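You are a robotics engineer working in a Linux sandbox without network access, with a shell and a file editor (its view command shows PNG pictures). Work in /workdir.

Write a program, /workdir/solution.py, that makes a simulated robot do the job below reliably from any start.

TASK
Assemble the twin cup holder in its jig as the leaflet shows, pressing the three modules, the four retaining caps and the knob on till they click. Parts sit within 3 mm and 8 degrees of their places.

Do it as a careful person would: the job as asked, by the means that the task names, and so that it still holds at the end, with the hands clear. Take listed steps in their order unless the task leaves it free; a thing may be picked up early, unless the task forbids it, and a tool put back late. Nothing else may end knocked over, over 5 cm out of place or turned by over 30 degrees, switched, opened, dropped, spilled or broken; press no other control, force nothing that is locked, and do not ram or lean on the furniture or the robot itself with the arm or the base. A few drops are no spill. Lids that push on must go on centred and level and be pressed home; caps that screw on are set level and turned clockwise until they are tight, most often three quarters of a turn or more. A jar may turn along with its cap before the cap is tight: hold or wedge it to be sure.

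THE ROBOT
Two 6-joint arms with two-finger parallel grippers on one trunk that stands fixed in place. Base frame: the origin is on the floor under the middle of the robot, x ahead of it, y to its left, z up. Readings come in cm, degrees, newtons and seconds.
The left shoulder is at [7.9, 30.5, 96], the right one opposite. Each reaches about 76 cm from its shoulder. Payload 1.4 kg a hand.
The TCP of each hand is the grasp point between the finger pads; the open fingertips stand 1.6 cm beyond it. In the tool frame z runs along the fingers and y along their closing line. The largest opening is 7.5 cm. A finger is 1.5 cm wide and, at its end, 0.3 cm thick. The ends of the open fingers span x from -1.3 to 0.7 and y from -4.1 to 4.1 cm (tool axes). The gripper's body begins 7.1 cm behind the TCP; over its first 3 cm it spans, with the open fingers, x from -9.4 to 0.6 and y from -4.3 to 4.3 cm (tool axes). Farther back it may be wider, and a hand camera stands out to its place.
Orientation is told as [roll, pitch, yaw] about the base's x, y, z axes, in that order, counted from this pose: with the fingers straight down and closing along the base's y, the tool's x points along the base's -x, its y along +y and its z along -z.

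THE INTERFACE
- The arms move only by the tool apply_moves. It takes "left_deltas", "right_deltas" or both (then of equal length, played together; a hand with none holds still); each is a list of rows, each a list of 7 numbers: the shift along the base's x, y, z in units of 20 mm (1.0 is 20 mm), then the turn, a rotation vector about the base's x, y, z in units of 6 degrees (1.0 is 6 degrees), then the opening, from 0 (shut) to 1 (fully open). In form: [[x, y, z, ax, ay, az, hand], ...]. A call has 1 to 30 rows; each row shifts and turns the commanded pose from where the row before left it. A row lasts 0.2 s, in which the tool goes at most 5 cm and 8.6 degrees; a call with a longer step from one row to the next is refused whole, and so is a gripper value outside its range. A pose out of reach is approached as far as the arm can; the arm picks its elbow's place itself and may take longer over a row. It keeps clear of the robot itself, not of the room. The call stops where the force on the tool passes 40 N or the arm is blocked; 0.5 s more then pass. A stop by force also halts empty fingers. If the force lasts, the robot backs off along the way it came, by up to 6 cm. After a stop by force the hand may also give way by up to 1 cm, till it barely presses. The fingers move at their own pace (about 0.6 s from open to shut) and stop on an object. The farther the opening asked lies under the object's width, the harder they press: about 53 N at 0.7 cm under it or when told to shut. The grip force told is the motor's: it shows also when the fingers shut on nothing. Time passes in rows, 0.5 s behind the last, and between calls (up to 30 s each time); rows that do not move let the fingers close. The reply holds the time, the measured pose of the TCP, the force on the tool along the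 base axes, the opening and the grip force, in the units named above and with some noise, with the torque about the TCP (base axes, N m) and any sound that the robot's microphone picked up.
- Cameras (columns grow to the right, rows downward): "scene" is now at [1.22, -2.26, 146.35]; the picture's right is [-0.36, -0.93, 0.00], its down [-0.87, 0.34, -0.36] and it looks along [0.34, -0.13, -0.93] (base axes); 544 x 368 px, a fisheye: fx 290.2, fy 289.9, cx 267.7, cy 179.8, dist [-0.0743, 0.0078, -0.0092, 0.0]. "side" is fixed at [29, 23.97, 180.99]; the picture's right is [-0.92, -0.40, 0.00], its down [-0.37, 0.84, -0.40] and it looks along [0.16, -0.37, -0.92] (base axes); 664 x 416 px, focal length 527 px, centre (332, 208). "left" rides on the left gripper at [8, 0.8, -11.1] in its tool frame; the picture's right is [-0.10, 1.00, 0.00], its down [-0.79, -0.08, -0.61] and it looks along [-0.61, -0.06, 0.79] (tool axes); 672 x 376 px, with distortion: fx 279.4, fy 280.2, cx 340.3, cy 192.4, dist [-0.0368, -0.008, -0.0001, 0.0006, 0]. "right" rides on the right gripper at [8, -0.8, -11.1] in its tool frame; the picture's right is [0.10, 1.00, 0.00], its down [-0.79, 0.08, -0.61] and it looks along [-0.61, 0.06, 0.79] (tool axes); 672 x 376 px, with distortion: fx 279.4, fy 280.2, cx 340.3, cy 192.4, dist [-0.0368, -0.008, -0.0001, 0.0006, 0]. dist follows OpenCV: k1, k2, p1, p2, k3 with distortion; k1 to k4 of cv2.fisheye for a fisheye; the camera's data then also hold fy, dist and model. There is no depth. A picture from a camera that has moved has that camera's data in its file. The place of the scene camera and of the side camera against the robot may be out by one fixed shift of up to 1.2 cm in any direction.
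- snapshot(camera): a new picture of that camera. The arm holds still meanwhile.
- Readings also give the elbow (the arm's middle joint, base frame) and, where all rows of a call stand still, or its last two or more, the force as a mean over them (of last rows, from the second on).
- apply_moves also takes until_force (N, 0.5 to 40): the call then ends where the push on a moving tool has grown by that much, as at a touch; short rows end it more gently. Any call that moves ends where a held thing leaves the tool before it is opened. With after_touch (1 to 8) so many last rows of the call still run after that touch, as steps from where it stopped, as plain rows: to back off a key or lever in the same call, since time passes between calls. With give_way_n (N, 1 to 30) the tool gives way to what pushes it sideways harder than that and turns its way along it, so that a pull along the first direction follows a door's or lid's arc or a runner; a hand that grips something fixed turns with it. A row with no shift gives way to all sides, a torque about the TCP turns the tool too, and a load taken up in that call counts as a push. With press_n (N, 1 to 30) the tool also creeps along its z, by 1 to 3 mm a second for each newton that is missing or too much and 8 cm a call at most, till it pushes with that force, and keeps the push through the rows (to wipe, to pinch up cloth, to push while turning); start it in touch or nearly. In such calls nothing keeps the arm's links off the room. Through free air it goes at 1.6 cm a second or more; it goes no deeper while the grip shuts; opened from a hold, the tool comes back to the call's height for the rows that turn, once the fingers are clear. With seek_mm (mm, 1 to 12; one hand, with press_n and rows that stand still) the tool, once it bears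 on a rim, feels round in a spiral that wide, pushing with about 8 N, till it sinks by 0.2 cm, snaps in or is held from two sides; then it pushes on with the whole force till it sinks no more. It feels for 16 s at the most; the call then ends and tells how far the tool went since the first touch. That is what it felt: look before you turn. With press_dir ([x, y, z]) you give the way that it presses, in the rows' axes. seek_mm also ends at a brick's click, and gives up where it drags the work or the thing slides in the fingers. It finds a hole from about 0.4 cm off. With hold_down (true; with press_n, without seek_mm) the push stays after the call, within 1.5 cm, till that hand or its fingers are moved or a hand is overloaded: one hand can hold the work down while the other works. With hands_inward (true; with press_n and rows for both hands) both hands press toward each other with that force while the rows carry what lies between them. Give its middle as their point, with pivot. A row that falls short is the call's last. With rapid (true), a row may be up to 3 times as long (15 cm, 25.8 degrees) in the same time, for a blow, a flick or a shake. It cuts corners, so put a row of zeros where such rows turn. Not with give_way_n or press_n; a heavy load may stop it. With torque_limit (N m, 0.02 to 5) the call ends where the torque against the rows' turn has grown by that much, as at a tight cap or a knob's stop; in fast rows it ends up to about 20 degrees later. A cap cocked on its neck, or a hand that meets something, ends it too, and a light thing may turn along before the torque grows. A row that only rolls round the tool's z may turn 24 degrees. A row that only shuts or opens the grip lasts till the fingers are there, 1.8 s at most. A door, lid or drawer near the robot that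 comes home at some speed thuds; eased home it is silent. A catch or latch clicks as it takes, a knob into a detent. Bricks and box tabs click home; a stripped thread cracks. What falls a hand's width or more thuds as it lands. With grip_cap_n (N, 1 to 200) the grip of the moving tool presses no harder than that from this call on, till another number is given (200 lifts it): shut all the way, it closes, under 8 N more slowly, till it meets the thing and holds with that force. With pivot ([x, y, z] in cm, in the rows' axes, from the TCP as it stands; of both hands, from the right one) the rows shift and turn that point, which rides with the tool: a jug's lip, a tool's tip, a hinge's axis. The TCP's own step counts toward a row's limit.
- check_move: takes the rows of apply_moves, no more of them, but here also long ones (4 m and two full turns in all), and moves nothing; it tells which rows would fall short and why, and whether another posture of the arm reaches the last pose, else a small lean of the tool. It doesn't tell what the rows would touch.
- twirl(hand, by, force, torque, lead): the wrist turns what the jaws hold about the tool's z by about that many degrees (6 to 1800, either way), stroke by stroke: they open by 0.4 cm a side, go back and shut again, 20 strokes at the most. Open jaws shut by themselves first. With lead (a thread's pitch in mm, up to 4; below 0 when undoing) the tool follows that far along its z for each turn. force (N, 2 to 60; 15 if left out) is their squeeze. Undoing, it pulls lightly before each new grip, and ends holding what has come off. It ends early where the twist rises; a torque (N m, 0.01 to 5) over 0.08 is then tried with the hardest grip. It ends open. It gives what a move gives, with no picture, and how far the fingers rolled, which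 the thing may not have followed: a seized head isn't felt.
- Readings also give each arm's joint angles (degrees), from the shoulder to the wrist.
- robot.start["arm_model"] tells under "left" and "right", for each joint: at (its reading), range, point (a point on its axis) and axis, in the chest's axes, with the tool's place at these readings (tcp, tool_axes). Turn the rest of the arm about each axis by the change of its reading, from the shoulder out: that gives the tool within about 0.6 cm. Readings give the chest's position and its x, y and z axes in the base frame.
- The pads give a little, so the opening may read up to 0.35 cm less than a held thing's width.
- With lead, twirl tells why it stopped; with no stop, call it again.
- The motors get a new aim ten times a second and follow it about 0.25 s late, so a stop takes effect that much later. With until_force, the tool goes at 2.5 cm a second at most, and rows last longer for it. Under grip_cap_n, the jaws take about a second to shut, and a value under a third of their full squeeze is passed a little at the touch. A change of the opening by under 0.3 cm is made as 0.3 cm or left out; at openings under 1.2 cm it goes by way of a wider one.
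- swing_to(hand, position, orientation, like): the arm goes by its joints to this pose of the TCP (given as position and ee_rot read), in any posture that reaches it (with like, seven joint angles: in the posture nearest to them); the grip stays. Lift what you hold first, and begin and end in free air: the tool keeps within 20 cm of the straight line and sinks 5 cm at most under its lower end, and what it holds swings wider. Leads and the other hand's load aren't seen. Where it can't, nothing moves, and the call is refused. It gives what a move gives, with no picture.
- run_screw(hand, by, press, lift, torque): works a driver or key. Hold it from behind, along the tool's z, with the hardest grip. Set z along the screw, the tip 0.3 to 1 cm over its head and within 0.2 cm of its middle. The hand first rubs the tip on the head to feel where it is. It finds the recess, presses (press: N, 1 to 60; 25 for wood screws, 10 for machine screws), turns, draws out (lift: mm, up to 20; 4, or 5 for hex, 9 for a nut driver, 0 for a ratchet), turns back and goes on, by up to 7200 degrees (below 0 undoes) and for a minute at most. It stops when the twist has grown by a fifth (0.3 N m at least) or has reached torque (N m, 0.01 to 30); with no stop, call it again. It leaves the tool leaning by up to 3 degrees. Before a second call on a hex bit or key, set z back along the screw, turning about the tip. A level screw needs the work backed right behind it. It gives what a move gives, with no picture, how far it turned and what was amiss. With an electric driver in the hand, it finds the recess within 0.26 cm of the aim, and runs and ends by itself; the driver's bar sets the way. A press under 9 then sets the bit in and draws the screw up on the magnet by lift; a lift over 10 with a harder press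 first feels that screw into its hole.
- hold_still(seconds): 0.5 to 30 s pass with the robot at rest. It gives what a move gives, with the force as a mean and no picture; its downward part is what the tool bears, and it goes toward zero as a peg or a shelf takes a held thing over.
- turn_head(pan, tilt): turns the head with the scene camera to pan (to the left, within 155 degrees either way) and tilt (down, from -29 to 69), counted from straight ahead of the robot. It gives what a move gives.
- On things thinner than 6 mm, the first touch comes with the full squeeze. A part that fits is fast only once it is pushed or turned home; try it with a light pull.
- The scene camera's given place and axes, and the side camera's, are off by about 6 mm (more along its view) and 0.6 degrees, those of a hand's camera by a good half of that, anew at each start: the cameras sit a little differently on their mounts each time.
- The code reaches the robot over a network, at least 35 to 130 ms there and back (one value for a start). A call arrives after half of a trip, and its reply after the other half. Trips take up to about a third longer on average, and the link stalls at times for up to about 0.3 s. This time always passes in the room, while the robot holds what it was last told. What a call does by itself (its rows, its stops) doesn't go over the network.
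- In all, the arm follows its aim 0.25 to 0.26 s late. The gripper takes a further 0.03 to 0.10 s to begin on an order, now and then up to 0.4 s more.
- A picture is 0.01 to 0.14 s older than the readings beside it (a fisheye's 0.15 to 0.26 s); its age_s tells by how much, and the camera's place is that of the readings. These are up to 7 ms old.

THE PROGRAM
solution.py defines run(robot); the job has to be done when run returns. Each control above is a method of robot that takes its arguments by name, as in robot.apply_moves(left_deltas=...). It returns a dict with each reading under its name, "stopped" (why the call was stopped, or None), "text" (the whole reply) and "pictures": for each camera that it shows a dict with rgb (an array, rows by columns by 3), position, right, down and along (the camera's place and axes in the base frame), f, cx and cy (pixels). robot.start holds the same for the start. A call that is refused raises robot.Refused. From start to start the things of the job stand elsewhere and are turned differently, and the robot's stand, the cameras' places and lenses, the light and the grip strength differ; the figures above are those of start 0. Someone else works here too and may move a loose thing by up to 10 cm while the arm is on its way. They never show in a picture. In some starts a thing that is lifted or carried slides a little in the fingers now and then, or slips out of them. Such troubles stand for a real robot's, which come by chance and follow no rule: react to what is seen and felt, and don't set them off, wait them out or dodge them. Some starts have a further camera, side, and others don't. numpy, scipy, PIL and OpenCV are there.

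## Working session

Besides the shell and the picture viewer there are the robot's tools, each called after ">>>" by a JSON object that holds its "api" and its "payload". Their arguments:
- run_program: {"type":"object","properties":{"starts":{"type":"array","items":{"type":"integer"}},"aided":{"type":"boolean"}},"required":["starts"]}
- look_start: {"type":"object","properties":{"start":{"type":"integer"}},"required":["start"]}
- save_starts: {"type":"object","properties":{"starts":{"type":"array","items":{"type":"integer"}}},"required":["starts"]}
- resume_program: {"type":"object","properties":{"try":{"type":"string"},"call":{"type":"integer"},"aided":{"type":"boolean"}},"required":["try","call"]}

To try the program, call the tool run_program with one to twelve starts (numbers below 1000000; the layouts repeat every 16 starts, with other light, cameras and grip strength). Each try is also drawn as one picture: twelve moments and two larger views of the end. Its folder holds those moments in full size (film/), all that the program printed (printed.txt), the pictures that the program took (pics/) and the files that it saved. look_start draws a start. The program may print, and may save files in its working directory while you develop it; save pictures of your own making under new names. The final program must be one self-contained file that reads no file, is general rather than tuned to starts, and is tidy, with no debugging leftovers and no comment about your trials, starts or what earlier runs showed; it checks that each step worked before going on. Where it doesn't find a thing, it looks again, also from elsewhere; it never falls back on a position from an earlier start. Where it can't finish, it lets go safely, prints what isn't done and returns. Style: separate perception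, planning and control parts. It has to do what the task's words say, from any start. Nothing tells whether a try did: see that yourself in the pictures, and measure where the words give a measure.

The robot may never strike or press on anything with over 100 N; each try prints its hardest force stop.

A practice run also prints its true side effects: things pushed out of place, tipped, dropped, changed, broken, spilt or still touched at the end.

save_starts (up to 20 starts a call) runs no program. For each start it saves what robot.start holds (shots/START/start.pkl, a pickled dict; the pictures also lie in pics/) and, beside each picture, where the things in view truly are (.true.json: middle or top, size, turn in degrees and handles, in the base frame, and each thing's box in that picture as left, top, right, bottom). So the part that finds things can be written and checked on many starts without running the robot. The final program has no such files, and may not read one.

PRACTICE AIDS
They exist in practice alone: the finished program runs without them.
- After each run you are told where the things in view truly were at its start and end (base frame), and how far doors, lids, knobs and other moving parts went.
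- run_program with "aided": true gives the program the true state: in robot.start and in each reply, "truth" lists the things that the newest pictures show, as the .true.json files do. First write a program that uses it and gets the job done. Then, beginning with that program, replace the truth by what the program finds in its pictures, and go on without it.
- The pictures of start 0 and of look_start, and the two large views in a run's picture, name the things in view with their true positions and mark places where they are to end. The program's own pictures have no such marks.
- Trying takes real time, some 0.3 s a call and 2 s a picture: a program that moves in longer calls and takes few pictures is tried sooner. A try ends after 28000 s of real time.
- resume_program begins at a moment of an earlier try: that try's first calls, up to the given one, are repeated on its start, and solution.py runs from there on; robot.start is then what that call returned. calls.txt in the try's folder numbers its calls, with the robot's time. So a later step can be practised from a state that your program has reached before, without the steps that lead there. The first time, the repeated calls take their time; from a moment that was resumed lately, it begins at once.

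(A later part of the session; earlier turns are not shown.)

```bash
cd /workdir/dev && cat src/80_fit.py exp_debug.py build.py
```

```text
# ======================================================================================
# Control: fitting a held part
# ======================================================================================

DOWN = -Z_AXIS


class Fitter:
    """Brings a held part into its place. The arm is soft, so the housing's walls can guide the part."""

    INSET = 0.25
    # For parts that go in level: how well they are aimed, and how deep they are once they have found their way.
    LEVEL = {"mat": (0.15, 0.6), "ring": (0.08, 0.3), "bezel": (0.06, 0.5), "cap": (0.06, 0.3), "knob": (0.06, 0.3),
             "dimmer": (0.06, 0.35), "lamp": (0.06, 0.35), "charger": (0.06, 0.35)}

    def __init__(self, hold, move, hands, watcher):
        self.hold, self.arm, self.kind = hold, hold.arm, hold.part.kind
        self.hands, self.watcher, self.space = hands, watcher, hands.space(hold.part)
        self.goal, self.release = move.goal, move.release
        self.mouth = lifted(self.goal, self.kind.entry)

    def offset(self, point=(0, 0, 0)):
        """Where a point of the part is, in the part's axes, from where it is as the part enters."""
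        return carry(inverse(self.mouth) @ self.hold.now, point) - point

    def above(self, more=0.0):
        """The tool's pose with the part clear over its place."""
        return lifted(self.mouth, 0.9 + more) @ inverse(self.hold.pose)

    def _close_in(self):
        """Comes down from well above the place, once the housing and the part have shown together."""
        for aside, more in ((0, 3), (0, 6), (6, 4), (-6, 4)):
            stand = shift(*aside * self.watcher.world.housing[:3, 1]) @ self.above(more)
            if self.space.cost(self.arm.hand, stand[None], lift=0.0)[0] >= NEVER:
                continue
            self.hands.travel(self.arm, stand, self.hold)
            anchored, held = self.watcher.over_housing(self.hold, 1.5, 0.8)
            if self.kind.flat and not held:
                raise Setback(f"a {self.kind.name} does not sit in the fingers as it should")
            if anchored:
                self.arm.slide(self.above(2.0 * bool(aside)))
                return
        raise Setback("the housing can't be made out")

    def _hover(self, landing, point, height, tolerance):
        """Brings the part to where the shoulder alone will lower it to a pose."""
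        held = self.hold.pose @ shift(*point)
        start = self.arm.arc(landing @ inverse(self.hold.pose), held[:3, 3], height) @ held
        return self.arm.trim(held, start, tolerance)

    def _touch(self, point, depth, force=1.0):
        """Lowers the part till a point of it is so deep, or till it rests on something."""
        on_tool = carry(self.hold.pose, point)
        self.arm.lower(on_tool, self.offset(point)[2] + depth, force)
        if self.offset(point)[2] > 0.05 - depth / 2:
            self.arm.lower(on_tool, self.offset(point)[2] + depth, force + 1.2)

    def _sink(self, force):
        """Pushes the part straight down to where it is let go."""
        arm, now = self.arm, self.hold.now
        end = lifted(self.goal, self.release - 0.1)
        tools = straight(now, end, 0.45) @ inverse(self.hold.pose)
        arm.push(arm.readings_for(tools), [force * DOWN] * len(tools), self.hold.pose[:3, 3])

    def _sound(self):
        """Rests the part on the housing beside its place: one camera alone can't tell how far away it is."""
        level, point = self.watcher.world.top_level(), self.hold.pose[:3, 3]
        spot = plan_sounding(self.space, self.hold, self.goal, level)
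        if spot is not None:
            high = self.above()[2, 3]
            self.arm.slide(lifted(spot, self.mouth[2, 3] + 0.9 - level) @ inverse(self.hold.pose), 0.15)
            self._hover(spot, np.zeros(3), 0.8, 0.2)
            self.arm.lower(point, self.hold.now[2, 3] - level + 0.2, 2.0)
            self.watcher.resting(self.hold, level)
            self.arm.slide(lifted(self.arm.tool, high - self.arm.tool[2, 3]), 0.2)
            self.arm.slide(self.above(), 0.15)

    def _corners(self):
        """The corners that may go first, those best that the arm reaches with ease and the camera sees."""
        def drawback(signs):
            tool = self.mouth @ self.kind.tilted(signs) @ inverse(self.hold.pose)
            return self.space.posture_cost(self.arm.hand, tool)[0] - self.mouth[:3, :2] @ signs @ tool[:3, 0]
        ranked = sorted(self.kind.corners, key=drawback)
        return [np.array(signs) for signs in ranked[:2] if drawback(signs) < drawback(ranked[0]) + 8]

    def _corner_first(self, signs):
        """Dips one corner of the tilted part into the pocket, slides it against the walls and rights it."""
        arm, way, corner = self.arm, np.r_[signs, 0.0], self.kind.corner(signs)

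        def at(height, share, inset=0.0):
            return self.mouth @ shift(*(height * Z_AXIS - inset * way)) @ self.kind.tilted(signs, share)

        self._hover(at(-0.1, 1, self.INSET), corner, 0.55, 0.12)
        log(' hover', signs, self.offset(corner) * (*signs, 1))  #dbg
        self._touch(corner, 0.15)
        inside = -self.offset(corner)[:2] * signs
        log(' touch', self.offset(corner) * (*signs, 1))  #dbg
        if inside.min() < 0.03 or inside.max() > 0.55:
            return False
        point, push = carry(self.hold.pose, corner), self.mouth[:3, :3] @ unit(way)
        for force in (2.3, 3.3, 4.3):
            step = arm.wrist_step(point, self.mouth[:3, :2] @ (signs * (inside + 0.03)) + 0.1 * DOWN) * (0, 1, 0, 1, 1, 0)
            step[1] = max(step[1], 0.05)
            forces = np.outer((1.5, 1.5, 2, 2.5), DOWN) + np.outer((0.5, 0.9, 1, 1), force * push)
            arm.push([arm.q + step] * 4, forces, point, 0)
            inside = -self.offset(corner)[:2] * signs
            log(' bias', force, self.offset(corner) * (*signs, 1))  #dbg
            if inside.max() < 0:
                break
        if inside.min() < -0.7:
            return False
        depth = self.offset(corner)[2]
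        poses = [at(depth - lower, share) for lower, share in zip((0.03, 0.08, 0.15, 0.25, 0.4), (0.8, 0.6, 0.4, 0.2, 0))]
        arm.push(arm.readings_for(np.array(poses) @ inverse(self.hold.pose)),
                 3 * DOWN + np.outer((1, 1, 0.9, 0.6, 0.2), min(force, 3) * push), point, 0)
        log(' right', self.offset())  #dbg
        self._sink(3.0)
        log(' sunk', self.offset())  #dbg
        return self.offset()[2] < -0.6

    def _level(self, aside):
        """Lowers the level part, aimed so far aside, and stirs it if it comes to rest too high."""
        origin, (tolerance, deep) = np.zeros(3), self.LEVEL[self.kind.name]
        self._hover(self.mouth @ shift(*aside), origin, 0.35, tolerance)
        log(' hover', self.offset())  #dbg
        self._touch(origin, deep + 0.1)
        log(' touch', self.offset())  #dbg
        for radius in (0.15, 0.25):
            if self.offset()[2] > -deep:
                self.arm.stir(self.hold.pose[:3, 3], radius, 1.5, 0.5 * (self.kind.shape.radius > 6))
                log(' stir', self.offset())  #dbg
        if self.offset()[2] > -deep:
            return False
        if self.offset()[2] > 0.2 + self.release - self.kind.entry:
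            self._sink(2.0)
            log(' sunk', self.offset())  #dbg
        return True

    def _seen_inside(self):
        """Whether the picture shows the part within its place."""
        self.arm.relax()
        self.watcher.over_housing(self.hold)
        offset = self.offset()
        log(' seen', offset)  #dbg
        return norm(offset[:2]) < 0.35 and offset[2] < -min(0.3, 0.5 * self.kind.entry)

    def insert(self):
        """Tries till the part has gone in. Parts with a bevel go in level, the others corner first."""
        self._close_in()
        aside = np.zeros(2)
        for attempt in range(6):
            self.watcher.over_housing(self.hold)
            if not self.kind.flat and attempt % 3 == 0:
                self._sound()
                self.watcher.over_housing(self.hold)
            if self.kind.name in self.LEVEL and not (self.kind.corners and attempt % 3 == 2):
                felt = self._level(aside)
            else:
                corners = self._corners()
                felt = self._corner_first(corners[attempt % len(corners)])
            seen = self._seen_inside()
            log('ATTEMPT', self.kind.name, attempt, felt, seen)  #dbg
            if seen:
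                return
            aside = -0.1 * unit(self.offset()[:2])
            self.arm.slide(self.above(), 0.2)
        raise Setback(f"a {self.kind.name} won't go into its place")


# ---- development harness
import os,pickle,traceback,time,rec,json
START=int(os.getcwd().split('start')[-1].split('_')[0])
CFG=json.load(open('/workdir/dev/cfg.json'))
def save_state(job,robot):
    arms=job.hands.arms; keep={h:(a.robot,a.reply) for h,a in arms.items()}
    for a in arms.values(): a.robot=None; a.reply={k:v for k,v in a.reply.items() if k!='pictures'}
    S=dict(H=job.world.housing,parts=[(p.kind.name,p.pose,p.certainty,p.place) for p in job.world.parts],arms={h:({k:v for k,v in a.__dict__.items() if k!='calibration'},a.calibration.__dict__) for h,a in arms.items()})
    pickle.dump(S,open(f'state_{robot.n}.pkl','wb'))
    for h,a in arms.items(): a.robot,a.reply=keep[h]
    log('STATE',robot.n,'cpu',time.process_time())
def load_state(robot,path):
    S=pickle.load(open(path,'rb')); job=Job.__new__(Job); arms={}
    for h,(d,c) in S['arms'].items():
        a=arms[h]=Arm.__new__(Arm); a.__dict__.update(d); a.robot=robot; a.calibration=Calibration.__new__(Calibration); a.calibration.__dict__.update(c)
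    job.world=World(S['H']); job.world.parts=[Part(KINDS[n],w,c,p) for n,w,c,p in S['parts']]
    job.hands,job.watcher=Hands(arms,job.world),Watcher(job.world); job.scout=Scout(job.hands,job.watcher); job.handler=Handler(job.hands,job.watcher,job.scout)
    return job
def run(robot):
    robot=rec.Rec(robot); plan=CFG.get(str(START),CFG.get('all'))
    try:
        if CFG.get('resume'): robot.n=int(CFG['resume'].split('_')[-1][:-4]); job=load_state(robot,CFG['resume'])
        else: job=Job(robot); robot.note('H',H=job.world.housing); job.scout.take_stock(); save_state(job,robot)
        log('STOCK',[(k.name,job.world.missing(k)) for k in KINDS.values() if job.world.missing(k)])
        for name in plan or [k.name for k in KINDS.values() for _ in job.world.free_places(k)]:
            if name=='far':
                far=lambda p:min(norm(p.middle[:2]-BASE[h][:2]) for h in HANDS)
                for n in range(3):
                    p=max(job.world.loose(),key=far); log('FAR',p.kind.name,far(p))
                    if far(p)<65: break
                    job.handler.advance(p)
                    if job.world.missing(p.kind): job.scout.search(p.kind,job.handler.lost_at)
            else: job.fit_one(KINDS[name]); log('DONE',name)
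            save_state(job,robot)
        job.hands.park(); log('END')
    except Exception:
        log('CRASH',traceback.format_exc()[-900:]); print(traceback.format_exc()[-200:])
import sys,glob,re
src=''.join(open(f).read() for f in sorted(glob.glob('/workdir/dev/src/*.py')))
src=src.replace("import itertools\n","import itertools\nimport sys; sys.path.insert(0,'/workdir/dev'); from dbg import log, dump  #dbg\n",1)
open('/workdir/dev/lib.py','w').write(src)
if len(sys.argv)>1:
    if sys.argv[1]=='final': src=''.join(l for l in src.splitlines(True) if '#dbg' not in l); extra=''
    elif sys.argv[1]=='debug': extra='\n'+open('/workdir/dev/exp_debug.py').read()
    else: extra='\n'+open(f'/workdir/dev/{sys.argv[1]}.py').read()
    open('/workdir/solution.py','w').write(src.rstrip('\n')+'\n'+extra)
```

```bash
cd /workdir/dev && cat src/55_world.py src/57_watch.py src/58_survey.py src/60_clearance.py
```

```text
# ======================================================================================
# Perception: what is known of the job
# ======================================================================================

@dataclass(eq=False)
class Part:
    kind: Kind
    pose: np.ndarray
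    certainty: float = 0.0  # how sure it is which way round it lies, from 0 to 1
    place: int = None       # the index of its place in the housing, once it is there

    @property
    def middle(self):
        return carry(self.pose, self.kind.shape.centre)

    @property
    def aloft(self):
        """Whether it lies on or in the housing rather than on the table."""
        return carry(self.pose, self.kind.shape.vertices)[:, 2].min() > TABLE_Z + 0.6


class World:
    """The housing's pose and the parts found so far."""

    def __init__(self, housing):
        self.housing, self.parts = housing, []
        self.failures = []      # (hand, tool pose) pairs from which something went wrong

    def bodies(self, without=None):
        return [(HOUSING, self.housing)] + [(p.kind.shape, p.pose) for p in self.parts if p is not without]

    def fitted(self, without=None):
        """The parts in the housing that may hide some of its top face."""
        return [(p.kind.shape, p.pose) for p in self.parts
                if p.place is not None and p is not without and p.kind.name != "mat"]

    def fixed(self):
        return [(HOUSING, self.housing), *self.fitted()]

    def cover(self, without=None):
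        """The bezel, once it is fitted."""
        return next((p for p in self.parts if p.kind.name == "bezel" and p.place is not None and p is not without), None)

    def top_level(self):
        return self.cover().pose[2, 3] + self.cover().kind.height if self.cover() else HOUSING_TOP

    def loose(self, kind=None):
        return [p for p in self.parts if p.place is None and kind in (None, p.kind)]

    def room(self, points):
        """How far points lie within this job's stretch of the bench, as seen from above."""
        x, y, _ = carry(inverse(self.housing), points).T
        outside = [np.max([x0 - x, x - x1, y0 - y, y - y1], 0) for x0, x1, y0, y1, _ in FURNITURE]
        return np.min([y - BENCH_FRONT, BENCH_BACK - y, *outside], 0)

    def missing(self, kind):
        return len(kind.places) - sum(part.kind is kind for part in self.parts)

    def free_places(self, kind):
        taken = {p.place for p in self.parts if p.kind is kind}
        return [k for k in range(len(kind.places)) if k not in taken]


# ======================================================================================
# Perception: looking with a hand's camera
# ======================================================================================

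@dataclass
class Hold:
    """A part in a hand, and its pose in the tool frame."""
    arm: "Arm"
    part: Part
    pose: np.ndarray
    width: float

    @property
    def now(self):
        return self.arm.tool @ self.pose

    @property
    def firm(self):
        return not self.arm.grip and self.arm.width > 0.5 * self.width


def most_like(kind, found, expected):
    """Of the poses that are alike for the part, the one nearest to the expected pose."""
    if not kind.folds:
        swing = np.cross(expected[:3, 2], found[:3, 2])
        return pose(turn(unit(swing) * np.arctan2(norm(swing), expected[:3, 2] @ found[:3, 2]) / DEG)
                    @ expected[:3, :3], found[:3, 3]) if expected[:3, 2] @ found[:3, 2] > -0.9 else found
    alike = found @ kind.symmetries
    return alike[np.einsum("sij,ij->s", alike[:, :3, :3], expected[:3, :3]).argmax()]


class Watcher:
    """Keeps the world, the holds and the calibrations in step with what the hands' cameras show."""

    def __init__(self, world):
        self.world = world

    def anchor(self, arm, picture, hiders=(), without=None, doubt=0.3):
        """Places the arm and its picture against the housing, or against the bezel once that covers it."""
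        world = self.world
        cover = world.cover(without)
        hiders = list(hiders) + [body for body in world.fitted(without) if body[0] is not KINDS["bezel"].shape]
        shape, truth = (cover.kind.shape, cover.pose) if cover else (HOUSING, world.housing)
        if len(edges_in_view(picture, shape, truth)) < 150 or unit(picture.pose[:3, 3] - truth[:3, 3])[2] < 0.15:
            return False
        if cover:
            starts = truth, Finder(picture).aligned(cover.kind, truth, 1.0)[1]
            fit = max((fit_edges(picture, shape, start, spread(0.6, 1.0), hiders) for start in starts),
                      key=lambda f: f.support)
        else:
            fit = fit_housing(picture, truth, doubt, hiders)
        log('  anchor', dump('anchor', picture, ('bezel' if cover else 'H', fit.pose)), fit.support, fit.count, gap(fit.pose, truth))  #dbg
        glimpse = fit.count > 50 and fit.support > 0.75 and norm(gap(fit.pose, truth)[:3]) < 0.5
        if not glimpse and (fit.support < (0.45 if cover else 0.65) or fit.count < 100):
            return False
        arm.calibration.learn(arm.q, arm.trend, picture, fit, truth)
        arm.place(picture)
        return True

    @staticmethod
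    def in_hand(hold, picture, loose=1.0, hiders=()):
        """Refines a hold, and tells whether the picture shows the part in it."""
        tool, kind, finder = hold.arm.tool, hold.part.kind, Finder(picture, hiders)
        pinch = carry(tool, PAD)
        ray, about_pinch = unit(pinch - picture.pose[:3, 3]), lever(pinch - hold.now[:3, 3])

        def fit(step, shifts, turns, depth):
            """One view tells little of the depth, so that is held close to what it was."""
            prior = spread(shifts, turns, tool[:3, :3]) + np.outer(*[np.r_[ray, 0, 0, 0] / depth] * 2)
            start = shift(*pinch) @ nudge(np.eye(4), step) @ shift(*-pinch) @ hold.now
            return finder.judge(kind, start, about_pinch.T @ prior @ about_pinch, 0.35).fit

        turns = np.array((2, 3, 2) if kind.flat else (0.15, 0.15, 0.15))
        best = fit(np.zeros(6), np.array([0.15, 0.03, 0.15]) * loose, turns * loose, 0.02)
        if best.support < (0.6 if kind.name == "bezel" else 0.7) and (kind.flat or loose > 1):
            y = tool[:3, 1]
            if kind.flat:
                x, sways = unit(np.cross(y, hold.now[:3, 2])), np.arange(-1, 1.1, 0.2) * 20 if loose > 1 else (-4, 0, 4)
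                steps = [np.r_[0, 0, 0, sway * x + pitch * y] for sway in sways for pitch in (-7, 0, 7)]
            else:
                steps = [np.r_[slide * np.cross(ray, y), 0, 0, 0] for slide in (-0.9, -0.45, 0.45, 0.9)]
            slipped = max((fit(step, (0.3, 0.03, 0.3), 1.5 * turns, 0.02 + 0.2 * kind.flat) for step in steps),
                          key=lambda f: f.support * min(f.count, best.count + 20))
            log('  slipped', best.support, slipped.support)  #dbg
            best = slipped if slipped.support > max(best.support + 0.15, 0.5) else best
        found = inverse(tool) @ most_like(kind, best.pose, hold.now)
        log('  held', dump('held', picture, (kind.name, best.pose)), best.support, best.count, gap(found, hold.pose))  #dbg
        shown = best.support > (0.45 if kind.flat else 0.35)
        if shown:
            hold.pose = found
        return shown

    def over_housing(self, hold, loose=0.5, doubt=0.3):
        """Looks at the housing and the held part together, and tells of each whether it shows."""
        picture = hold.arm.look()
        anchored = self.anchor(hold.arm, picture, [(hold.part.kind.shape, hold.now)], hold.part, doubt)
        return anchored, self.in_hand(hold, picture, loose, [(HOUSING, self.world.housing)])

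    def resting(self, hold, level):
        """Settles how far from the camera a held part is, while it rests on a surface of that level."""
        if self.over_housing(hold)[0]:
            ray = unit(hold.now[:3, 3] - carry(hold.arm.tool, hold.arm.calibration.camera()[:3, 3]))
            along = (level - hold.now[2, 3]) / min(ray[2], -0.25)
            log('  resting', along, ray[2])  #dbg
            if abs(along) < 1.2:
                hold.pose = inverse(hold.arm.tool) @ shift(*ray * along) @ hold.now

    @staticmethod
    def _believe(part, sighting, picture):
        """Takes in a sighting of a loose part. A two-faced part is turned round only on the stronger evidence."""
        kind, where = part.kind, sighting.on_table(picture.pose[:3, 3])
        if kind.two_faced:
            axis = 1 if kind.flat else 2
            opposed = where[:3, axis] @ part.pose[:3, axis] < -0.5
            lead = part.certainty + sighting.margin * (-1 if opposed else 1)
            where = other_way(kind, where) if opposed and lead > 0 else where
            part.certainty = min(abs(lead), 1.0)
        part.pose = settled(kind, most_like(kind, where, part.pose))

    @staticmethod
    def _ground(arm, picture, sighting):
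        """Corrects the arm's height by a part that is seen to rest on the table."""
        before, doubt = picture.pose, np.r_[sighting.depth_doubt(picture.pose[:3, 3]), 0, 0, 0]
        unsure = np.diag([3, 3, 0.03, 20, 20, 20]) ** 2 + np.outer(doubt, doubt)
        arm.calibration.learn(arm.q, arm.trend, picture, sighting.fit, settled(sighting.kind, sighting.fit.pose), unsure)
        arm.place(picture)
        sighting.fit.pose = picture.pose @ inverse(before) @ sighting.fit.pose

    def locate(self, arm, part):
        """Finds a loose part anew near where it should lie, and its neighbours with it."""
        world, kind, picture = self.world, part.kind, arm.look()
        anchored = self.anchor(arm, picture, [(p.kind.shape, p.pose) for p in world.loose()])
        finder, others = Finder(picture, world.bodies(part)), [p for p in world.parts if p is not part]
        if part.aloft:
            sighting = finder.nearby(kind, part.pose)
            log('  locate aloft', kind.name, dump('locate', picture, (kind.name, sighting.fit.pose)), sighting.fit.support, gap(sighting.fit.pose, part.pose))  #dbg
            part.pose = most_like(kind, sighting.fit.pose, part.pose)
            return sighting.fit.support > 0.5
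        found = [finder.on_table(kind, [part.pose, finder.aligned(kind, part.pose, 1.5)[1]]),
                 *finder.find(kind, part.middle, 3.0)]
        if max(s.score for s in found) < 0.7:
            found += finder.find(kind, part.middle, 4.0, tumbled=True)
        best = max((s for s in found if not any(overlap(kind, s.fit.pose, p) for p in others)),
                   key=lambda s: s.score, default=None)
        if best: log('  locate', kind.name, dump('locate', picture, (kind.name, best.fit.pose)), 'A' * anchored, best.score, best.margin, part.certainty, gap(most_like(kind, best.fit.pose, part.pose), part.pose))  #dbg
        if best is None or best.score < 0.5:
            return False
        if not anchored:
            self._ground(arm, picture, best)
        drift = shift(*best.middle - part.middle)
        self._believe(part, best, picture)
        for other in world.loose():
            if other is not part and not other.aloft and norm(other.middle - part.middle) < 9 + other.kind.shape.radius:
                finder.hiders = world.bodies(other)
                sighting = finder.on_table(other.kind, [other.pose, drift @ other.pose], reach=0.6)
                if sighting.score > 0.65 and norm(sighting.middle - other.middle) < 2:
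                    self._believe(other, sighting, picture)
        return True

    def in_place(self, arm, part, place):
        """The sighting of a part in the housing, and its step from its place."""
        picture, kind = arm.look(), part.kind
        self.anchor(arm, picture, [(kind.shape, part.pose)], part)
        goal = most_like(kind, self.world.housing @ kind.places[place], part.pose)
        finder = Finder(picture, [(HOUSING, self.world.housing), *self.world.fitted(part)])
        prior = spread((0.15, 0.15, 0.5), (2, 2, 3)) if kind.flat else spread((0.04, 0.04, 0.5), 1.0)
        best = max((finder.judge(kind, lifted(goal, height), prior, 0.2)
                    for height in np.arange(0, min(kind.entry, 1.7) + 0.1, 0.4)), key=lambda s: s.fit.support)
        step = gap(most_like(kind, best.fit.pose, goal), goal)
        log('  placed', dump('placed', picture, (kind.name, best.fit.pose)), best.score, best.fit.support, best.fit.count, step)  #dbg
        return best, step


# ======================================================================================
# Perception: the survey of the bench
# ======================================================================================

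def overlap(kind, where, part):
    """Whether a part of that kind, at that pose, would lie within a known part or be that part itself."""
    if kind is part.kind and norm(carry(where, kind.shape.centre) - part.middle) < 2.0:
        return True
    points = carry(inverse(part.pose) @ where, kind.shape.skin - 0.1 * kind.shape.skin_normals)
    return (part.kind.shape.distance(points) < 0.15).mean() > 0.2


class Survey:
    """Finds loose parts in several pictures, each taken of one spot of the bench."""

    REACH = 11.5

    def __init__(self, world):
        self.world, self.views = world, []

    def add(self, picture, spot):
        self.views.append((Finder(picture, self.world.fixed()), spot))

    def _merit(self, sighting):
        """How well the best placed pictures bear out a sighting."""
        kind, scores = sighting.kind, [sighting.score]
        near = sorted((finder for finder, _ in self.views), key=lambda finder: norm(finder.eye - sighting.middle))
        for finder in near:
            if len(scores) < 4 and finder.sees(kind, sighting.fit.pose):
                scores.append(finder.judge(kind, sighting.fit.pose, spread((1, 1, 0.2), (0.5, 0.5, 5)), 0.8).score)
        return np.mean(sorted(scores)[-3:]) * (0.85 + 0.05 * min(len(scores), 3))

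    def candidates(self, kind, tumbled=False):
        """The separate sightings of a kind that other pictures bear out, the best first."""
        sightings = [s for finder, spot in self.views for s in finder.find(kind, spot, self.REACH, tumbled)
                     if self.world.room(s.middle) > -0.3]
        sightings.sort(key=lambda s: s.distance / 150 - s.score - 0.2 * min(s.margin, 0.3))
        separate = []
        for sighting in sightings:
            if all(norm(sighting.middle - s.middle) > 1.0 + 0.5 * kind.shape.radius for s in separate):
                separate.append(sighting)
        for sighting in separate:
            sighting.score = self._merit(sighting)
        return sorted(separate, key=lambda s: -s.score)

    def complete(self, kind, tumbled=False, floor=0.4):
        """Adds the missing parts of a kind to the world, as far as the pictures show them."""
        world = self.world
        if world.missing(kind):
            for sighting in self.candidates(kind, tumbled):
                log('  cand', kind.name, sighting.score, sighting.margin, carry(inverse(world.housing), sighting.middle), any(overlap(kind, sighting.fit.pose, part) for part in world.parts))  #dbg
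                if world.missing(kind) and sighting.score > floor and not any(
                        overlap(kind, sighting.fit.pose, part) for part in world.parts):
                    world.parts.append(Part(kind, settled(kind, sighting.fit.pose), min(sighting.margin, 0.3)))
        return not world.missing(kind)


# ======================================================================================
# Planning: clearance
# ======================================================================================

PARK = {hand: pose(attitude(0), (26, 33 * side, 99)) for hand, side in SIDE.items()}
NEVER = 1e3     # the cost of what can't be done


class Relief:
    """The heights of the things on and around the table, on a grid, widened by three margins."""

    LOW, CELL, SIZE = np.array([10.0, -75.0]), 0.125, np.array([680, 1080])
    TIGHT, NEAR, WIDE = range(3)

    def __init__(self, world, without=None):
        heights = np.full(self.SIZE, TABLE_Z - 0.1, np.float32)      # the soft arm may graze the table
        for *box, height in FURNITURE:
            corners = carry(world.housing, np.c_[rectangle(*box), np.zeros(4)])[:, :2]
            cv2.fillConvexPoly(heights, np.int32((corners - self.LOW) / self.CELL)[:, ::-1].copy(), TABLE_Z + height)
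        for shape, where in world.bodies(without):
            points = carry(where, shape.skin)
            np.maximum.at(heights, self._cells(points), points[:, 2].astype(np.float32))
        self.layers = [cv2.dilate(heights, np.ones((size, size), np.uint8)) for size in (3, 7, 17)]

    def _cells(self, points):
        cells = np.clip((points[..., :2] - self.LOW) / self.CELL, 0, self.SIZE - 1).astype(np.int32)
        return cells[..., 0], cells[..., 1]

    def height(self, points, layer):
        return self.layers[layer][self._cells(points)]

    def clearance(self, points, layer):
        """The least height of each cloud of points over the relief."""
        return (points[..., 2] - self.height(points, layer)).min(-1)


class Space:
    """Rates the poses of the hands by the arms' reach and by what stands in their way."""

    def __init__(self, world, calibrations, without=None):
        self.relief, self.calibrations, self.failures = Relief(world, without), calibrations, world.failures

    def blind(self, tools, points):
        """Whether something stands between each tool's camera and its point."""
        eyes = carry(tools, camera_mount("left")[:3, 3] * (1, 0, 1))
        lines = points[..., None, :] + np.linspace(0.06, 1, 16)[:, None] * (eyes - points)[..., None, :]
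        return self.relief.clearance(lines, Relief.NEAR) < 0

    def repeats(self, hand, tools):
        """How often something went wrong from about each pose."""
        return sum((norm(tools[:, :3, 3] - tool[:3, 3], axis=1) < 3.5) & ((tools[:, :3, :3] * tool[:3, :3]).sum((1, 2)) > 2.8)
                   for other, tool in self.failures if other == hand)

    def posture_cost(self, hand, tools):
        q = self.calibrations[hand].rough_readings(tools)
        room = np.minimum(q - JOINT_LOW, JOINT_HIGH - q) / (1, 1, 4.7, 1, 1, 1)
        cost = (np.maximum(12 - room, 0) ** 2).sum(-1) / 20
        return np.where(room.min(-1) > 4, cost, NEVER), q

    def body_points(self, hand, tools, q):
        """Points on the gripper's body, the camera and the wrist."""
        (_, _, _, centre), wrist, _ = links(hand, q + self.calibrations[hand].values[9:15])
        wrist = pose(wrist, centre + self.calibrations[hand].values[:3])
        return np.concatenate([carry(tools, BODY_CLOUD), carry(wrist, WRIST_CLOUD)], -2)

    def body_cost(self, hand, tools, q, margin=0.7):
        points = self.body_points(hand, tools, q)
        free = self.relief.clearance(points, Relief.WIDE) - margin
        other = PARK[HANDS[1 - HANDS.index(hand)]][:2, 3]
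        apart = norm(np.maximum((points[..., :2] - other) * (1, -SIDE[hand]) * (1, -1), 0), axis=-1).min(-1)
        return np.where((free > 0) & (apart > 18), np.maximum(1 - free, 0), NEVER)

    def finger_cost(self, tools, openings):
        points = finger_points(tools, openings)
        tight, near = (self.relief.clearance(points, layer) for layer in (Relief.TIGHT, Relief.NEAR))
        return np.where(tight > -0.06, 1.5 * (near < -0.06), NEVER)

    def cost(self, hand, tools, openings=None, lift=3.0):
        """The cost of each tool pose in a stack, reached from above; the fingers count if openings are given."""
        cost, q = self.posture_cost(hand, tools)
        live = np.flatnonzero(cost < NEVER)
        cost[live] = np.maximum(cost[live], self.posture_cost(hand, lifted(tools[live], lift))[0])
        cost[live] += 4 * self.repeats(hand, tools[live])
        for chunk in np.array_split(live, len(live) // 2000 + 1):
            cost[chunk] += self.body_cost(hand, tools[chunk], q[chunk])
            if openings is not None:
                chunk = chunk[cost[chunk] < NEVER]
                cost[chunk] += self.finger_cost(tools[chunk], np.broadcast_to(openings, len(tools))[chunk])
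        return cost
```

```bash
cd /workdir/dev && cat src/62_grasps.py src/63_drags.py src/64_paths.py src/66_views.py
```

```text
# ======================================================================================
# Planning: grasps and regrasps
# ======================================================================================

ANGLE_STEP = 5.0
OPENING_MARGIN, RELEASE_MARGIN = 1.2, 0.7
MOVE_COST = 5.0
HOVER = 4.5      # how far over a grasp the hand stops to look


class Grasps:
    """Tool poses in a part's frame: each of its grips, from either side, at every angle about the closing line."""

    def __init__(self, kind):
        angles = np.arange(0, 360, ANGLE_STEP)
        poses = []
        for grip, side in itertools.product(kind.grips, (1, -1)):
            ahead = unit(np.cross(side * grip.axis, X_AXIS if grip.axis[2] > 0.9 else -Z_AXIS))
            frame = np.array([ahead, side * grip.axis, np.cross(ahead, side * grip.axis)]).T
            poses.append(pose(frame @ rot(1, angles), grip.point) @ shift(*-PAD))
        self.poses = np.concatenate(poses)
        self.widths, self.costs = (np.repeat(values, 2 * len(angles)) for values in
                                   zip(*((grip.width, grip.cost) for grip in kind.grips)))
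        if kind.flat:
            self.poses[:, 2, 3] += 0.06 - finger_points(self.poses, self.widths)[..., 2].min(1)
        free = kind.shape.distance(finger_points(self.poses, self.widths + 0.4)).min(1)
        self.costs = self.costs + NEVER * (free < -0.03)

    @staticmethod
    def turned(values, steps):
        """For each grasp, the value of the grasp that lies so many angle steps on."""
        count = round(360 / ANGLE_STEP)
        by_angle = values.reshape(*values.shape[:-1], values.shape[-1] // count, count)
        return np.roll(by_angle, -steps, -1).reshape(values.shape)


GRASPS = {kind: Grasps(kind) for kind in KINDS.values()}


@dataclass
class Move:
    """One pick and place: the tool's pose in the part's frame, and the pose that the part is brought to."""
    hand: str
    grasp: np.ndarray
    width: float
    goal: np.ndarray
    cost: float
    place: int = None       # the index of the place in the housing; None for a stop on the table
    release: float = 0.0    # how far above its place it has to be let go
    drag: np.ndarray = None     # the fingers' way, if they don't grip the part but draw it over the table


def pinched(held, grasp):
    """A part's pose in the tool frame once the closing jaws have centred it and turned it into line."""
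    pinch, axis = carry(inverse(held), PAD), grasp[:3, 1]
    pinch = pinch - axis * ((pinch - carry(grasp, PAD)) @ axis)
    swing = np.cross(held[:3, :3] @ axis, Y_AXIS)
    axes = turn(unit(swing) * np.arcsin(norm(swing)) / DEG) @ held[:3, :3]
    return pose(axes, PAD - axes @ pinch)


def lean_of(tools):
    return np.arccos(np.clip(-tools[..., 2, 2], -1, 1)) / DEG


class Router:
    """Finds the cheapest way for a part into the housing, with stops on the table to take it anew."""

    TILTS = (0, 1, -1, 2, -2)       # angle steps by which a part may lean when it is set down

    def __init__(self, kind, space, world):
        self.kind, self.space, self.world, self.grasps = kind, space, world, GRASPS[kind]

    def _rate(self, poses, margin, extra):
        """Costs by part pose, hand and grasp, and for each the best of the part's like turns.

        The fingers count if it is given by what margin they open.
        """
        turns, grasps, costs = self.kind.symmetries, self.grasps.poses, self.grasps.costs
        total = np.full((len(poses), len(HANDS), len(grasps), len(turns)), NEVER, np.float32)
        ups = np.einsum("sj,kji->ski", poses[:, 2, :3], turns[:, :3, :3])
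        level = np.abs(ups @ grasps[:, :3, 1].T) < 0.4
        s, k, g = np.nonzero(level & (ups @ grasps[:, :3, 2].T < -0.4) & (costs < NEVER))
        parts = (poses[:, None] @ turns)[s, k]
        tools = parts @ grasps[g]
        for h, hand in enumerate(HANDS):
            cost = self.space.cost(hand, tools, margin and self.grasps.widths[g] + margin) + costs[g]
            cost[cost < NEVER] += extra(hand, tools[cost < NEVER], parts[cost < NEVER])
            total[s, h, g, k] = cost
        return total.min(-1), total.argmin(-1)

    def _on_table(self, poses, alone=False):
        def extra(_hand, tools, _parts):
            lowest = carry(tools, FINGER_CLOUD[:10] * (1, 0, 1))[..., 2].min(-1)
            blind = self.space.blind(lifted(tools, HOVER), carry(tools, PAD))
            return (lean_of(tools) / 60) ** 2 + 5 * blind + NEVER * (alone & (lowest < TABLE_Z - 0.06))
        return self._rate(poses, None if alone else OPENING_MARGIN, extra)

    def _fitting(self, places):
        """The best cost of fitting the part by hand and grasp, and the goal, place and release height for it."""
        grasps, heights = self.grasps, np.arange(0, self.kind.spare + 0.01, 0.5)
        options = list(itertools.product(places, heights))
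        poses = np.array([self.world.housing @ lifted(self.kind.places[place], height) for place, height in options])

        def extra(hand, tools, parts):
            tilted = [self.space.posture_cost(hand, parts @ self.kind.tilted(signs) @ inverse(parts) @ tools)[0]
                      for signs in self.kind.corners]
            upright = ((lean_of(tools) - 12) / 8.5) ** 2 + (np.maximum(tools[:, 2, 0] * 10, 0) / 4) ** 2
            return upright + np.min(tilted or [0], axis=0)

        cost, turns = self._rate(poses, RELEASE_MARGIN, extra)
        cost += np.array([0.6 * height for _, height in options])[:, None, None]
        best = cost.argmin(0)

        def move(h, g, grasp, total):
            place, height = options[best[h, g]]
            goal = self.world.housing @ self.kind.places[place] @ self.kind.symmetries[turns[best[h, g], h, g]]
            return Move(HANDS[h], grasp, grasps.widths[g], goal @ grasps.poses[g] @ inverse(grasp), total, place, height)
        return cost.min(0), move

    def _stops(self, rests, most=7):
        """Poses at which the part can be set down, on a few free spots well within reach."""
        kind, relief = self.kind, self.space.relief
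        grid = np.stack(np.meshgrid(np.arange(30, 66, 1.5), np.arange(-55, 40, 1.5), [0.0]), -1).reshape(-1, 3)
        reach = np.min([norm(grid[:, :2] - BASE[hand][:2], axis=1) for hand in HANDS], axis=0)
        width = np.ptp(kind.shape.vertices[:, 1]) / 2 if kind.shape.radius > 3 else kind.shape.radius
        rings = np.c_[np.vstack([circle(r, step=15) for r in np.arange(0.5, width + 2.0)]), np.zeros(
            24 * len(np.arange(0.5, width + 2.0)))]
        free = relief.height(grid[:, None] + rings, Relief.WIDE).max(1) < TABLE_Z + 0.1
        grid, reach = (values[free & (self.world.room(grid) > width + 3)] for values in (grid, reach))
        spots = []
        merit = -np.abs(reach - 40) / 3 - np.abs(grid[:, 1] - self.world.housing[1, 3]) / 15
        while len(spots) < most and len(grid):
            apart = np.min([norm(grid - spot, axis=1) for spot in spots], axis=0) if spots else 0
            spots.append(grid[np.argmax(merit + np.minimum(apart, 12))])
        poses = [kind.lying(rest, kind.yaws(rest, 15.0), spot) for rest in rests for spot in spots]
        poses = np.concatenate(poses) if poses else np.zeros((0, 4, 4))
        points = carry(poses, kind.shape.skin[::7])
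        inside = self.world.room(points.reshape(-1, 3)).reshape(points.shape[:2]) > 1.5
        return poses[(inside & (relief.height(points, Relief.WIDE) < TABLE_Z + 0.1)).all(1)]

    def _via_stops(self, start, fitting):
        """Stops on the table, and by stop, hand and grasp the cost of going on by way of it."""
        grasps, kind = self.grasps, self.kind
        rest = int(np.argmin([start[2, :3] @ down for down in kind.downs]))
        sideways = [k for k, down in enumerate(kind.downs) if not down[2]][:1] * bool(kind.downs[rest][2] > 0)
        stops = self._stops({0, rest, *sideways})
        taking, turns = self._on_table(stops, alone=True)
        tilts = self.TILTS if len(kind.downs) > 1 else self.TILTS[:1]
        setting = np.array([Grasps.turned(taking, tilt) + 0.4 * tilt ** 2 for tilt in tilts])
        tilt, setting = np.array(tilts)[setting.argmin(0)], setting.min(0)
        onward = fitting
        for _ in range(4):
            via = MOVE_COST + setting + (taking + onward).min((1, 2), keepdims=True, initial=NEVER)
            onward = np.minimum(fitting, via.min(0, initial=NEVER))

        def move(h, g, grasp, total):
            s = via[:, h, g].argmin()
            like = Grasps.turned(np.arange(len(grasps.poses)), tilt[s, h, g])[g]
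            tool = stops[s] @ kind.symmetries[turns[s, h, like]] @ grasps.poses[like]
            goal = tool @ inverse(grasp)
            goal = lifted(goal, TABLE_Z - carry(goal, kind.shape.vertices)[:, 2].min())
            return Move(HANDS[h], grasp, grasps.widths[g], goal, total)
        return via.min(0, initial=NEVER), move

    def ease(self, poses):
        """For each pose, the cost of the best grasp of the part there."""
        return self._on_table(poses)[0].min((1, 2))

    def first_move(self, start):
        """The first move of the best way from a pose to one of the free places."""
        grasps = self.grasps
        taking, turns = (values[0] for values in self._on_table(start[None]))
        ways = [self._fitting(self.world.free_places(self.kind))]
        if (taking + ways[0][0]).min() > taking.min() + ways[0][0].min() + MOVE_COST:
            ways.append(self._via_stops(start, ways[0][0]))
        onward, move = min(ways, key=lambda way: (taking + way[0]).min())
        h, g = np.unravel_index((taking + onward).argmin(), taking.shape)
        return move(h, g, self.kind.symmetries[turns[h, g]] @ grasps.poses[g], (taking + onward)[h, g])


# ======================================================================================
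# Planning: drawing a part over the table to where it can be gripped
# ======================================================================================

DRAG_COST = 30.0
SHIFT_COST = {True: 5.0, False: 25.0}       # for flat parts, and for those that may tip over
FLANK_SLOPE = 0.2


def plan_drag(space, part):
    """The best move that draws a part nearer. The hand lies on its side, which is how it reaches farthest."""
    kind = part.kind
    skin = carry(part.pose, kind.shape.skin)
    top = skin[skin[:, 2] > skin[:, 2].max() - 0.1]
    leans, rolls, beyond, openings = (grid.ravel() for grid in np.meshgrid(
        np.arange(50, 76, 2.5), (-90, 90), (1.2, 0.8, 0.4, 0.0, -0.4), (0.0, 3.5, MAX_OPENING)))
    moves = []
    for hand, swerve, length in itertools.product(HANDS, np.arange(-40, 41, 10), (9.0, 6.0)):
        away = part.middle - BASE[hand]
        yaw = np.arctan2(away[1], away[0]) / DEG + swerve
        away = rot(2, yaw) @ X_AXIS
        along = (top - top.mean(0)) @ away
        edge = top.mean(0) + away * (along.min() + 1.0 if kind.flat else along.max())
        axes = attitude(yaw, leans) @ rot(2, rolls)
        tips = TIP + np.outer(-np.sign(axes[:, 2, 1]) * (openings / 2 + 0.3), Y_AXIS) - 0.3 * X_AXIS
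        tools = pose(axes, edge + np.outer(beyond, away) - np.outer(FLANK_SLOPE * np.maximum(beyond, 0), Z_AXIS)
                     - (axes @ tips[..., None])[..., 0])
        way = np.outer(np.linspace(0, length, 5), -away)
        cost = np.max([space.cost(hand, shift(*step) @ tools, openings) for step in way], 0)
        cost += 2 * (1.2 - beyond) + (leans - 50) / 10 + (9 - length) + (swerve / 30) ** 2
        cost += 15 * (space.relief.height(skin[::5] + way[:, None], Relief.NEAR).max() > TABLE_Z + 0.1)
        best = cost.argmin()
        moves.append(Move(hand, inverse(part.pose) @ tools[best], openings[best], shift(*way[-1]) @ part.pose,
                          DRAG_COST + cost[best], drag=way[-1]))
    return min(moves, key=lambda move: move.cost)


def draw_point(part, way):
    """Where shut fingers can draw a part along from: in a hole that lies in line with that way, else on its top."""
    line = part.middle + np.outer(np.arange(0, part.kind.shape.radius, 0.1), way)
    free = part.kind.shape.distance(carry(inverse(part.pose), line))
    hole = np.flatnonzero(free[:np.flatnonzero(np.r_[True, free < 0]).max()] > 1.0)
    if len(hole):
        return np.r_[line[hole[-1], :2], TABLE_Z], 1.0
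    skin = carry(part.pose, part.kind.shape.skin)
    return skin[skin[:, 2] > skin[:, 2].max() - 0.1].mean(0), 0.0


def plan_shift(router, part):
    """The best move that draws a part along with shut fingers to where it is easier to grip, or None."""
    space, kind = router.space, part.kind
    swerves, leans, rolls = (grid.ravel() for grid in np.meshgrid(
        np.arange(-40, 41, 20), np.arange(0, 61, 7.5), np.arange(-90, 91, 30)))
    skin, moves = carry(part.pose, kind.shape.skin[::5]), []
    for angle, hand in itertools.product(np.arange(0, 360, 90 if kind.name == "bezel" else 45), HANDS):
        way = rot(2, angle + heading(part.pose) * kind.flat) @ X_AXIS
        point, slack = draw_point(part, way)
        away = point - BASE[hand]
        axes = attitude(np.arctan2(away[1], away[0]) / DEG + swerves, leans) @ rot(2, rolls)
        tools = pose(axes, point - axes @ TIP)
        tools[:, 2, 3] += point[2] - finger_points(tools, np.zeros(len(tools)))[..., 2].min(1)
        free = kind.shape.distance(finger_points(inverse(part.pose) @ tools, np.zeros(len(tools)))).min(1)
        cost = space.cost(hand, tools, 0.0) + (leans / 30) ** 2 + NEVER * (free < 0.3 * slack - 0.1)
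        for length in (1.5, 3.0, 4.5, 6.0, 7.5, 9.0):
            cost = np.maximum(cost, space.cost(hand, shift(*way * (length + slack)) @ tools, 0.0))
            heights = space.relief.height(skin + way * length, Relief.TIGHT)
            if cost.min() >= NEVER or heights.max() > TABLE_Z + 0.1 or router.world.room(skin + way * length).min() < 1:
                break
            moves.append(Move(hand, inverse(part.pose) @ tools[cost.argmin()], 0.0, shift(*way * length) @ part.pose,
                              cost.min() + 0.2 * length + 4 * (not slack), drag=way * (length + slack)))
    if not moves:
        return None
    goals = np.array([move.goal for move in moves])
    shorts = np.array([shift(*-0.8 * unit(move.drag)) @ move.goal for move in moves])
    ease = np.minimum(router.ease(goals), NEVER) + np.minimum(router.ease(shorts), 30) / 4
    best = min(zip(moves, ease), key=lambda option: option[0].cost + option[1])[0]
    best.cost += SHIFT_COST[kind.flat] + router.first_move(best.goal).cost
    return best


def plan_move(space, world, part):
    """The next move on a part's best way into the housing."""
    router = Router(part.kind, space, world)
    moves = [router.first_move(part.pose)]
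    if moves[0].cost > SHIFT_COST[part.kind.flat] + 12 and not part.aloft:
        moves.append(plan_shift(router, part))
    if moves[0].cost > DRAG_COST and min(norm(part.middle[:2] - BASE[hand][:2]) for hand in HANDS) > 58:
        moves.append(plan_drag(space, part))
    return min(filter(None, moves), key=lambda move: move.cost)


# ======================================================================================
# Planning: paths
# ======================================================================================

def straight(start, end, spacing=1.0):
    """Poses along a straight way, without its start."""
    step = gap(end, start)
    count = int(max(norm(step[:3]), norm(step[3:]) / 3) / spacing) + 1
    return np.array([nudge(start, step * k / count) for k in range(1, count + 1)])


def transit(space, hand, start, end, opening, load=np.zeros((0, 3))):
    """Joint waypoints between two tool poses: up, across at the least safe height, and down.

    The load is a cloud of points in the tool frame.
    """
    calibration = space.calibrations[hand]
    cloud = np.vstack([finger_points(np.eye(4), opening), load])

    def upward(tool, height):
        tools = np.array([tool, *straight(tool, lifted(tool, max(height - tool[2, 3], 0)), 2.0)])
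        return within_limits(calibration.readings(tools))

    azimuths = [calibration.readings(tool)[0] for tool in (start, end)]
    stops = [[]] + [[np.r_[azimuth, 10, 100, 70, 0, 0]] for azimuth in (np.mean(azimuths), *azimuths)]
    ways = []
    for height, via in itertools.product(min(start[2, 3], end[2, 3]) + np.arange(0, 22, 2.0), stops):
        up, down = upward(start, height), upward(end, height)[::-1]
        corners = [up[-1], *via, down[0]]
        across = np.concatenate([np.linspace(a, b, int(np.abs(b - a).max() / 1.5) + 3)
                                 for a, b in zip(corners, corners[1:])])
        tools = calibration.rough_tools(across)
        points = np.concatenate([carry(tools, cloud), space.body_points(hand, tools, across)], -2)
        wanted = min(2.2 + 0.1 * np.ptp(cloud, axis=0).max() * bool(len(load)), 0.5 + norm(np.ptp(tools[:, :3, 3], axis=0)) / 4)
        shortfall = np.maximum(wanted - space.relief.clearance(points, Relief.WIDE), 0).sum()
        ways.append((shortfall, [*up[1:], *via, *down]))
        if not shortfall:
            break
    return min(ways, key=lambda way: way[0])[1]


# ======================================================================================
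# Planning: where to look and press from
# ======================================================================================

def viewpoint(space, hand, point, distance, bearing=0.0, lean=0.0):
    """The cost and the tool pose of the best view of a point, with the camera about so far from it.

    The bearing is the wanted direction of the view, counted from the line between the arm and the point.
    """
    away = point - BASE[hand]
    bearings, leans, distances = (grid.ravel() for grid in np.meshgrid(
        np.arange(-110, 111, 10), np.arange(-20, 51, 5), distance * np.array([1, 1.2, 1.45])))
    axes = attitude(np.arctan2(away[1], away[0]) / DEG + bearings, leans)
    camera = space.calibrations[hand].camera()
    target = camera[:3, 3] + np.outer(distances, unit(camera[:3, 2] - 0.12 * camera[:3, 1]))
    tools = pose(axes, point - (axes @ target[..., None])[..., 0])
    cost = space.cost(hand, tools, lift=0.0) + ((bearings - bearing) / 25) ** 2 + ((leans - lean) / 14) ** 2
    cost += 8 * (distances / distance - 1) + 10 * space.blind(tools, point + 0.5 * Z_AXIS)
    cost += NEVER * (space.relief.clearance(finger_points(tools, MAX_OPENING), Relief.WIDE) < 1.5)
    return cost.min(), tools[cost.argmin()]


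def plan_poke(space, hand, point, opening):
    """The cost and the tool pose of the best way to press down on a point; the wrist should bear little of it."""
    away = point - BASE[hand]
    bearings, leans = (grid.ravel() for grid in np.meshgrid(np.arange(-120, 121, 10), np.arange(5, 41, 2.5)))
    axes = attitude(np.arctan2(away[1], away[0]) / DEG + bearings, leans)
    tools = pose(axes, point - axes @ TIP_EDGE)
    q = np.nan_to_num(space.calibrations[hand].rough_readings(tools))
    wrist = torques_for(hand, q, 30 * Z_AXIS, carry(forward(hand, q), TIP_EDGE)[:, None])[:, 3:] / STIFFNESS[3:]
    cost = space.cost(hand, tools, opening) + (norm(wrist, axis=1) / 5) ** 2 + (leans / 20) ** 2
    return cost.min(), tools[cost.argmin()]


def plan_sounding(space, hold, goal, level):
    """A pose near its goal at which a held part would rest flat on a surface of that level, or None."""
    shape = hold.part.kind.shape
    offsets = np.vstack([circle(radius, step=30) for radius in (0.6, 0.9, 1.6, 2.0, 2.5)])
    poses = pose(goal[:3, :3], np.c_[goal[:2, 3] + offsets, np.full(len(offsets), level)])
    under = carry(poses, shape.skin[shape.skin[:, 2] < 0.01])
    borne = (np.abs(space.relief.height(under, Relief.TIGHT) - level) < 0.05).mean(1)
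    cost = space.finger_cost(poses @ inverse(hold.pose), np.full(len(poses), hold.width)) + norm(offsets, axis=1)
    cost += NEVER * ((borne < 0.35) | (space.relief.clearance(under, Relief.NEAR) < -0.05))
    return poses[cost.argmin()] if cost.min() < NEVER else None
```

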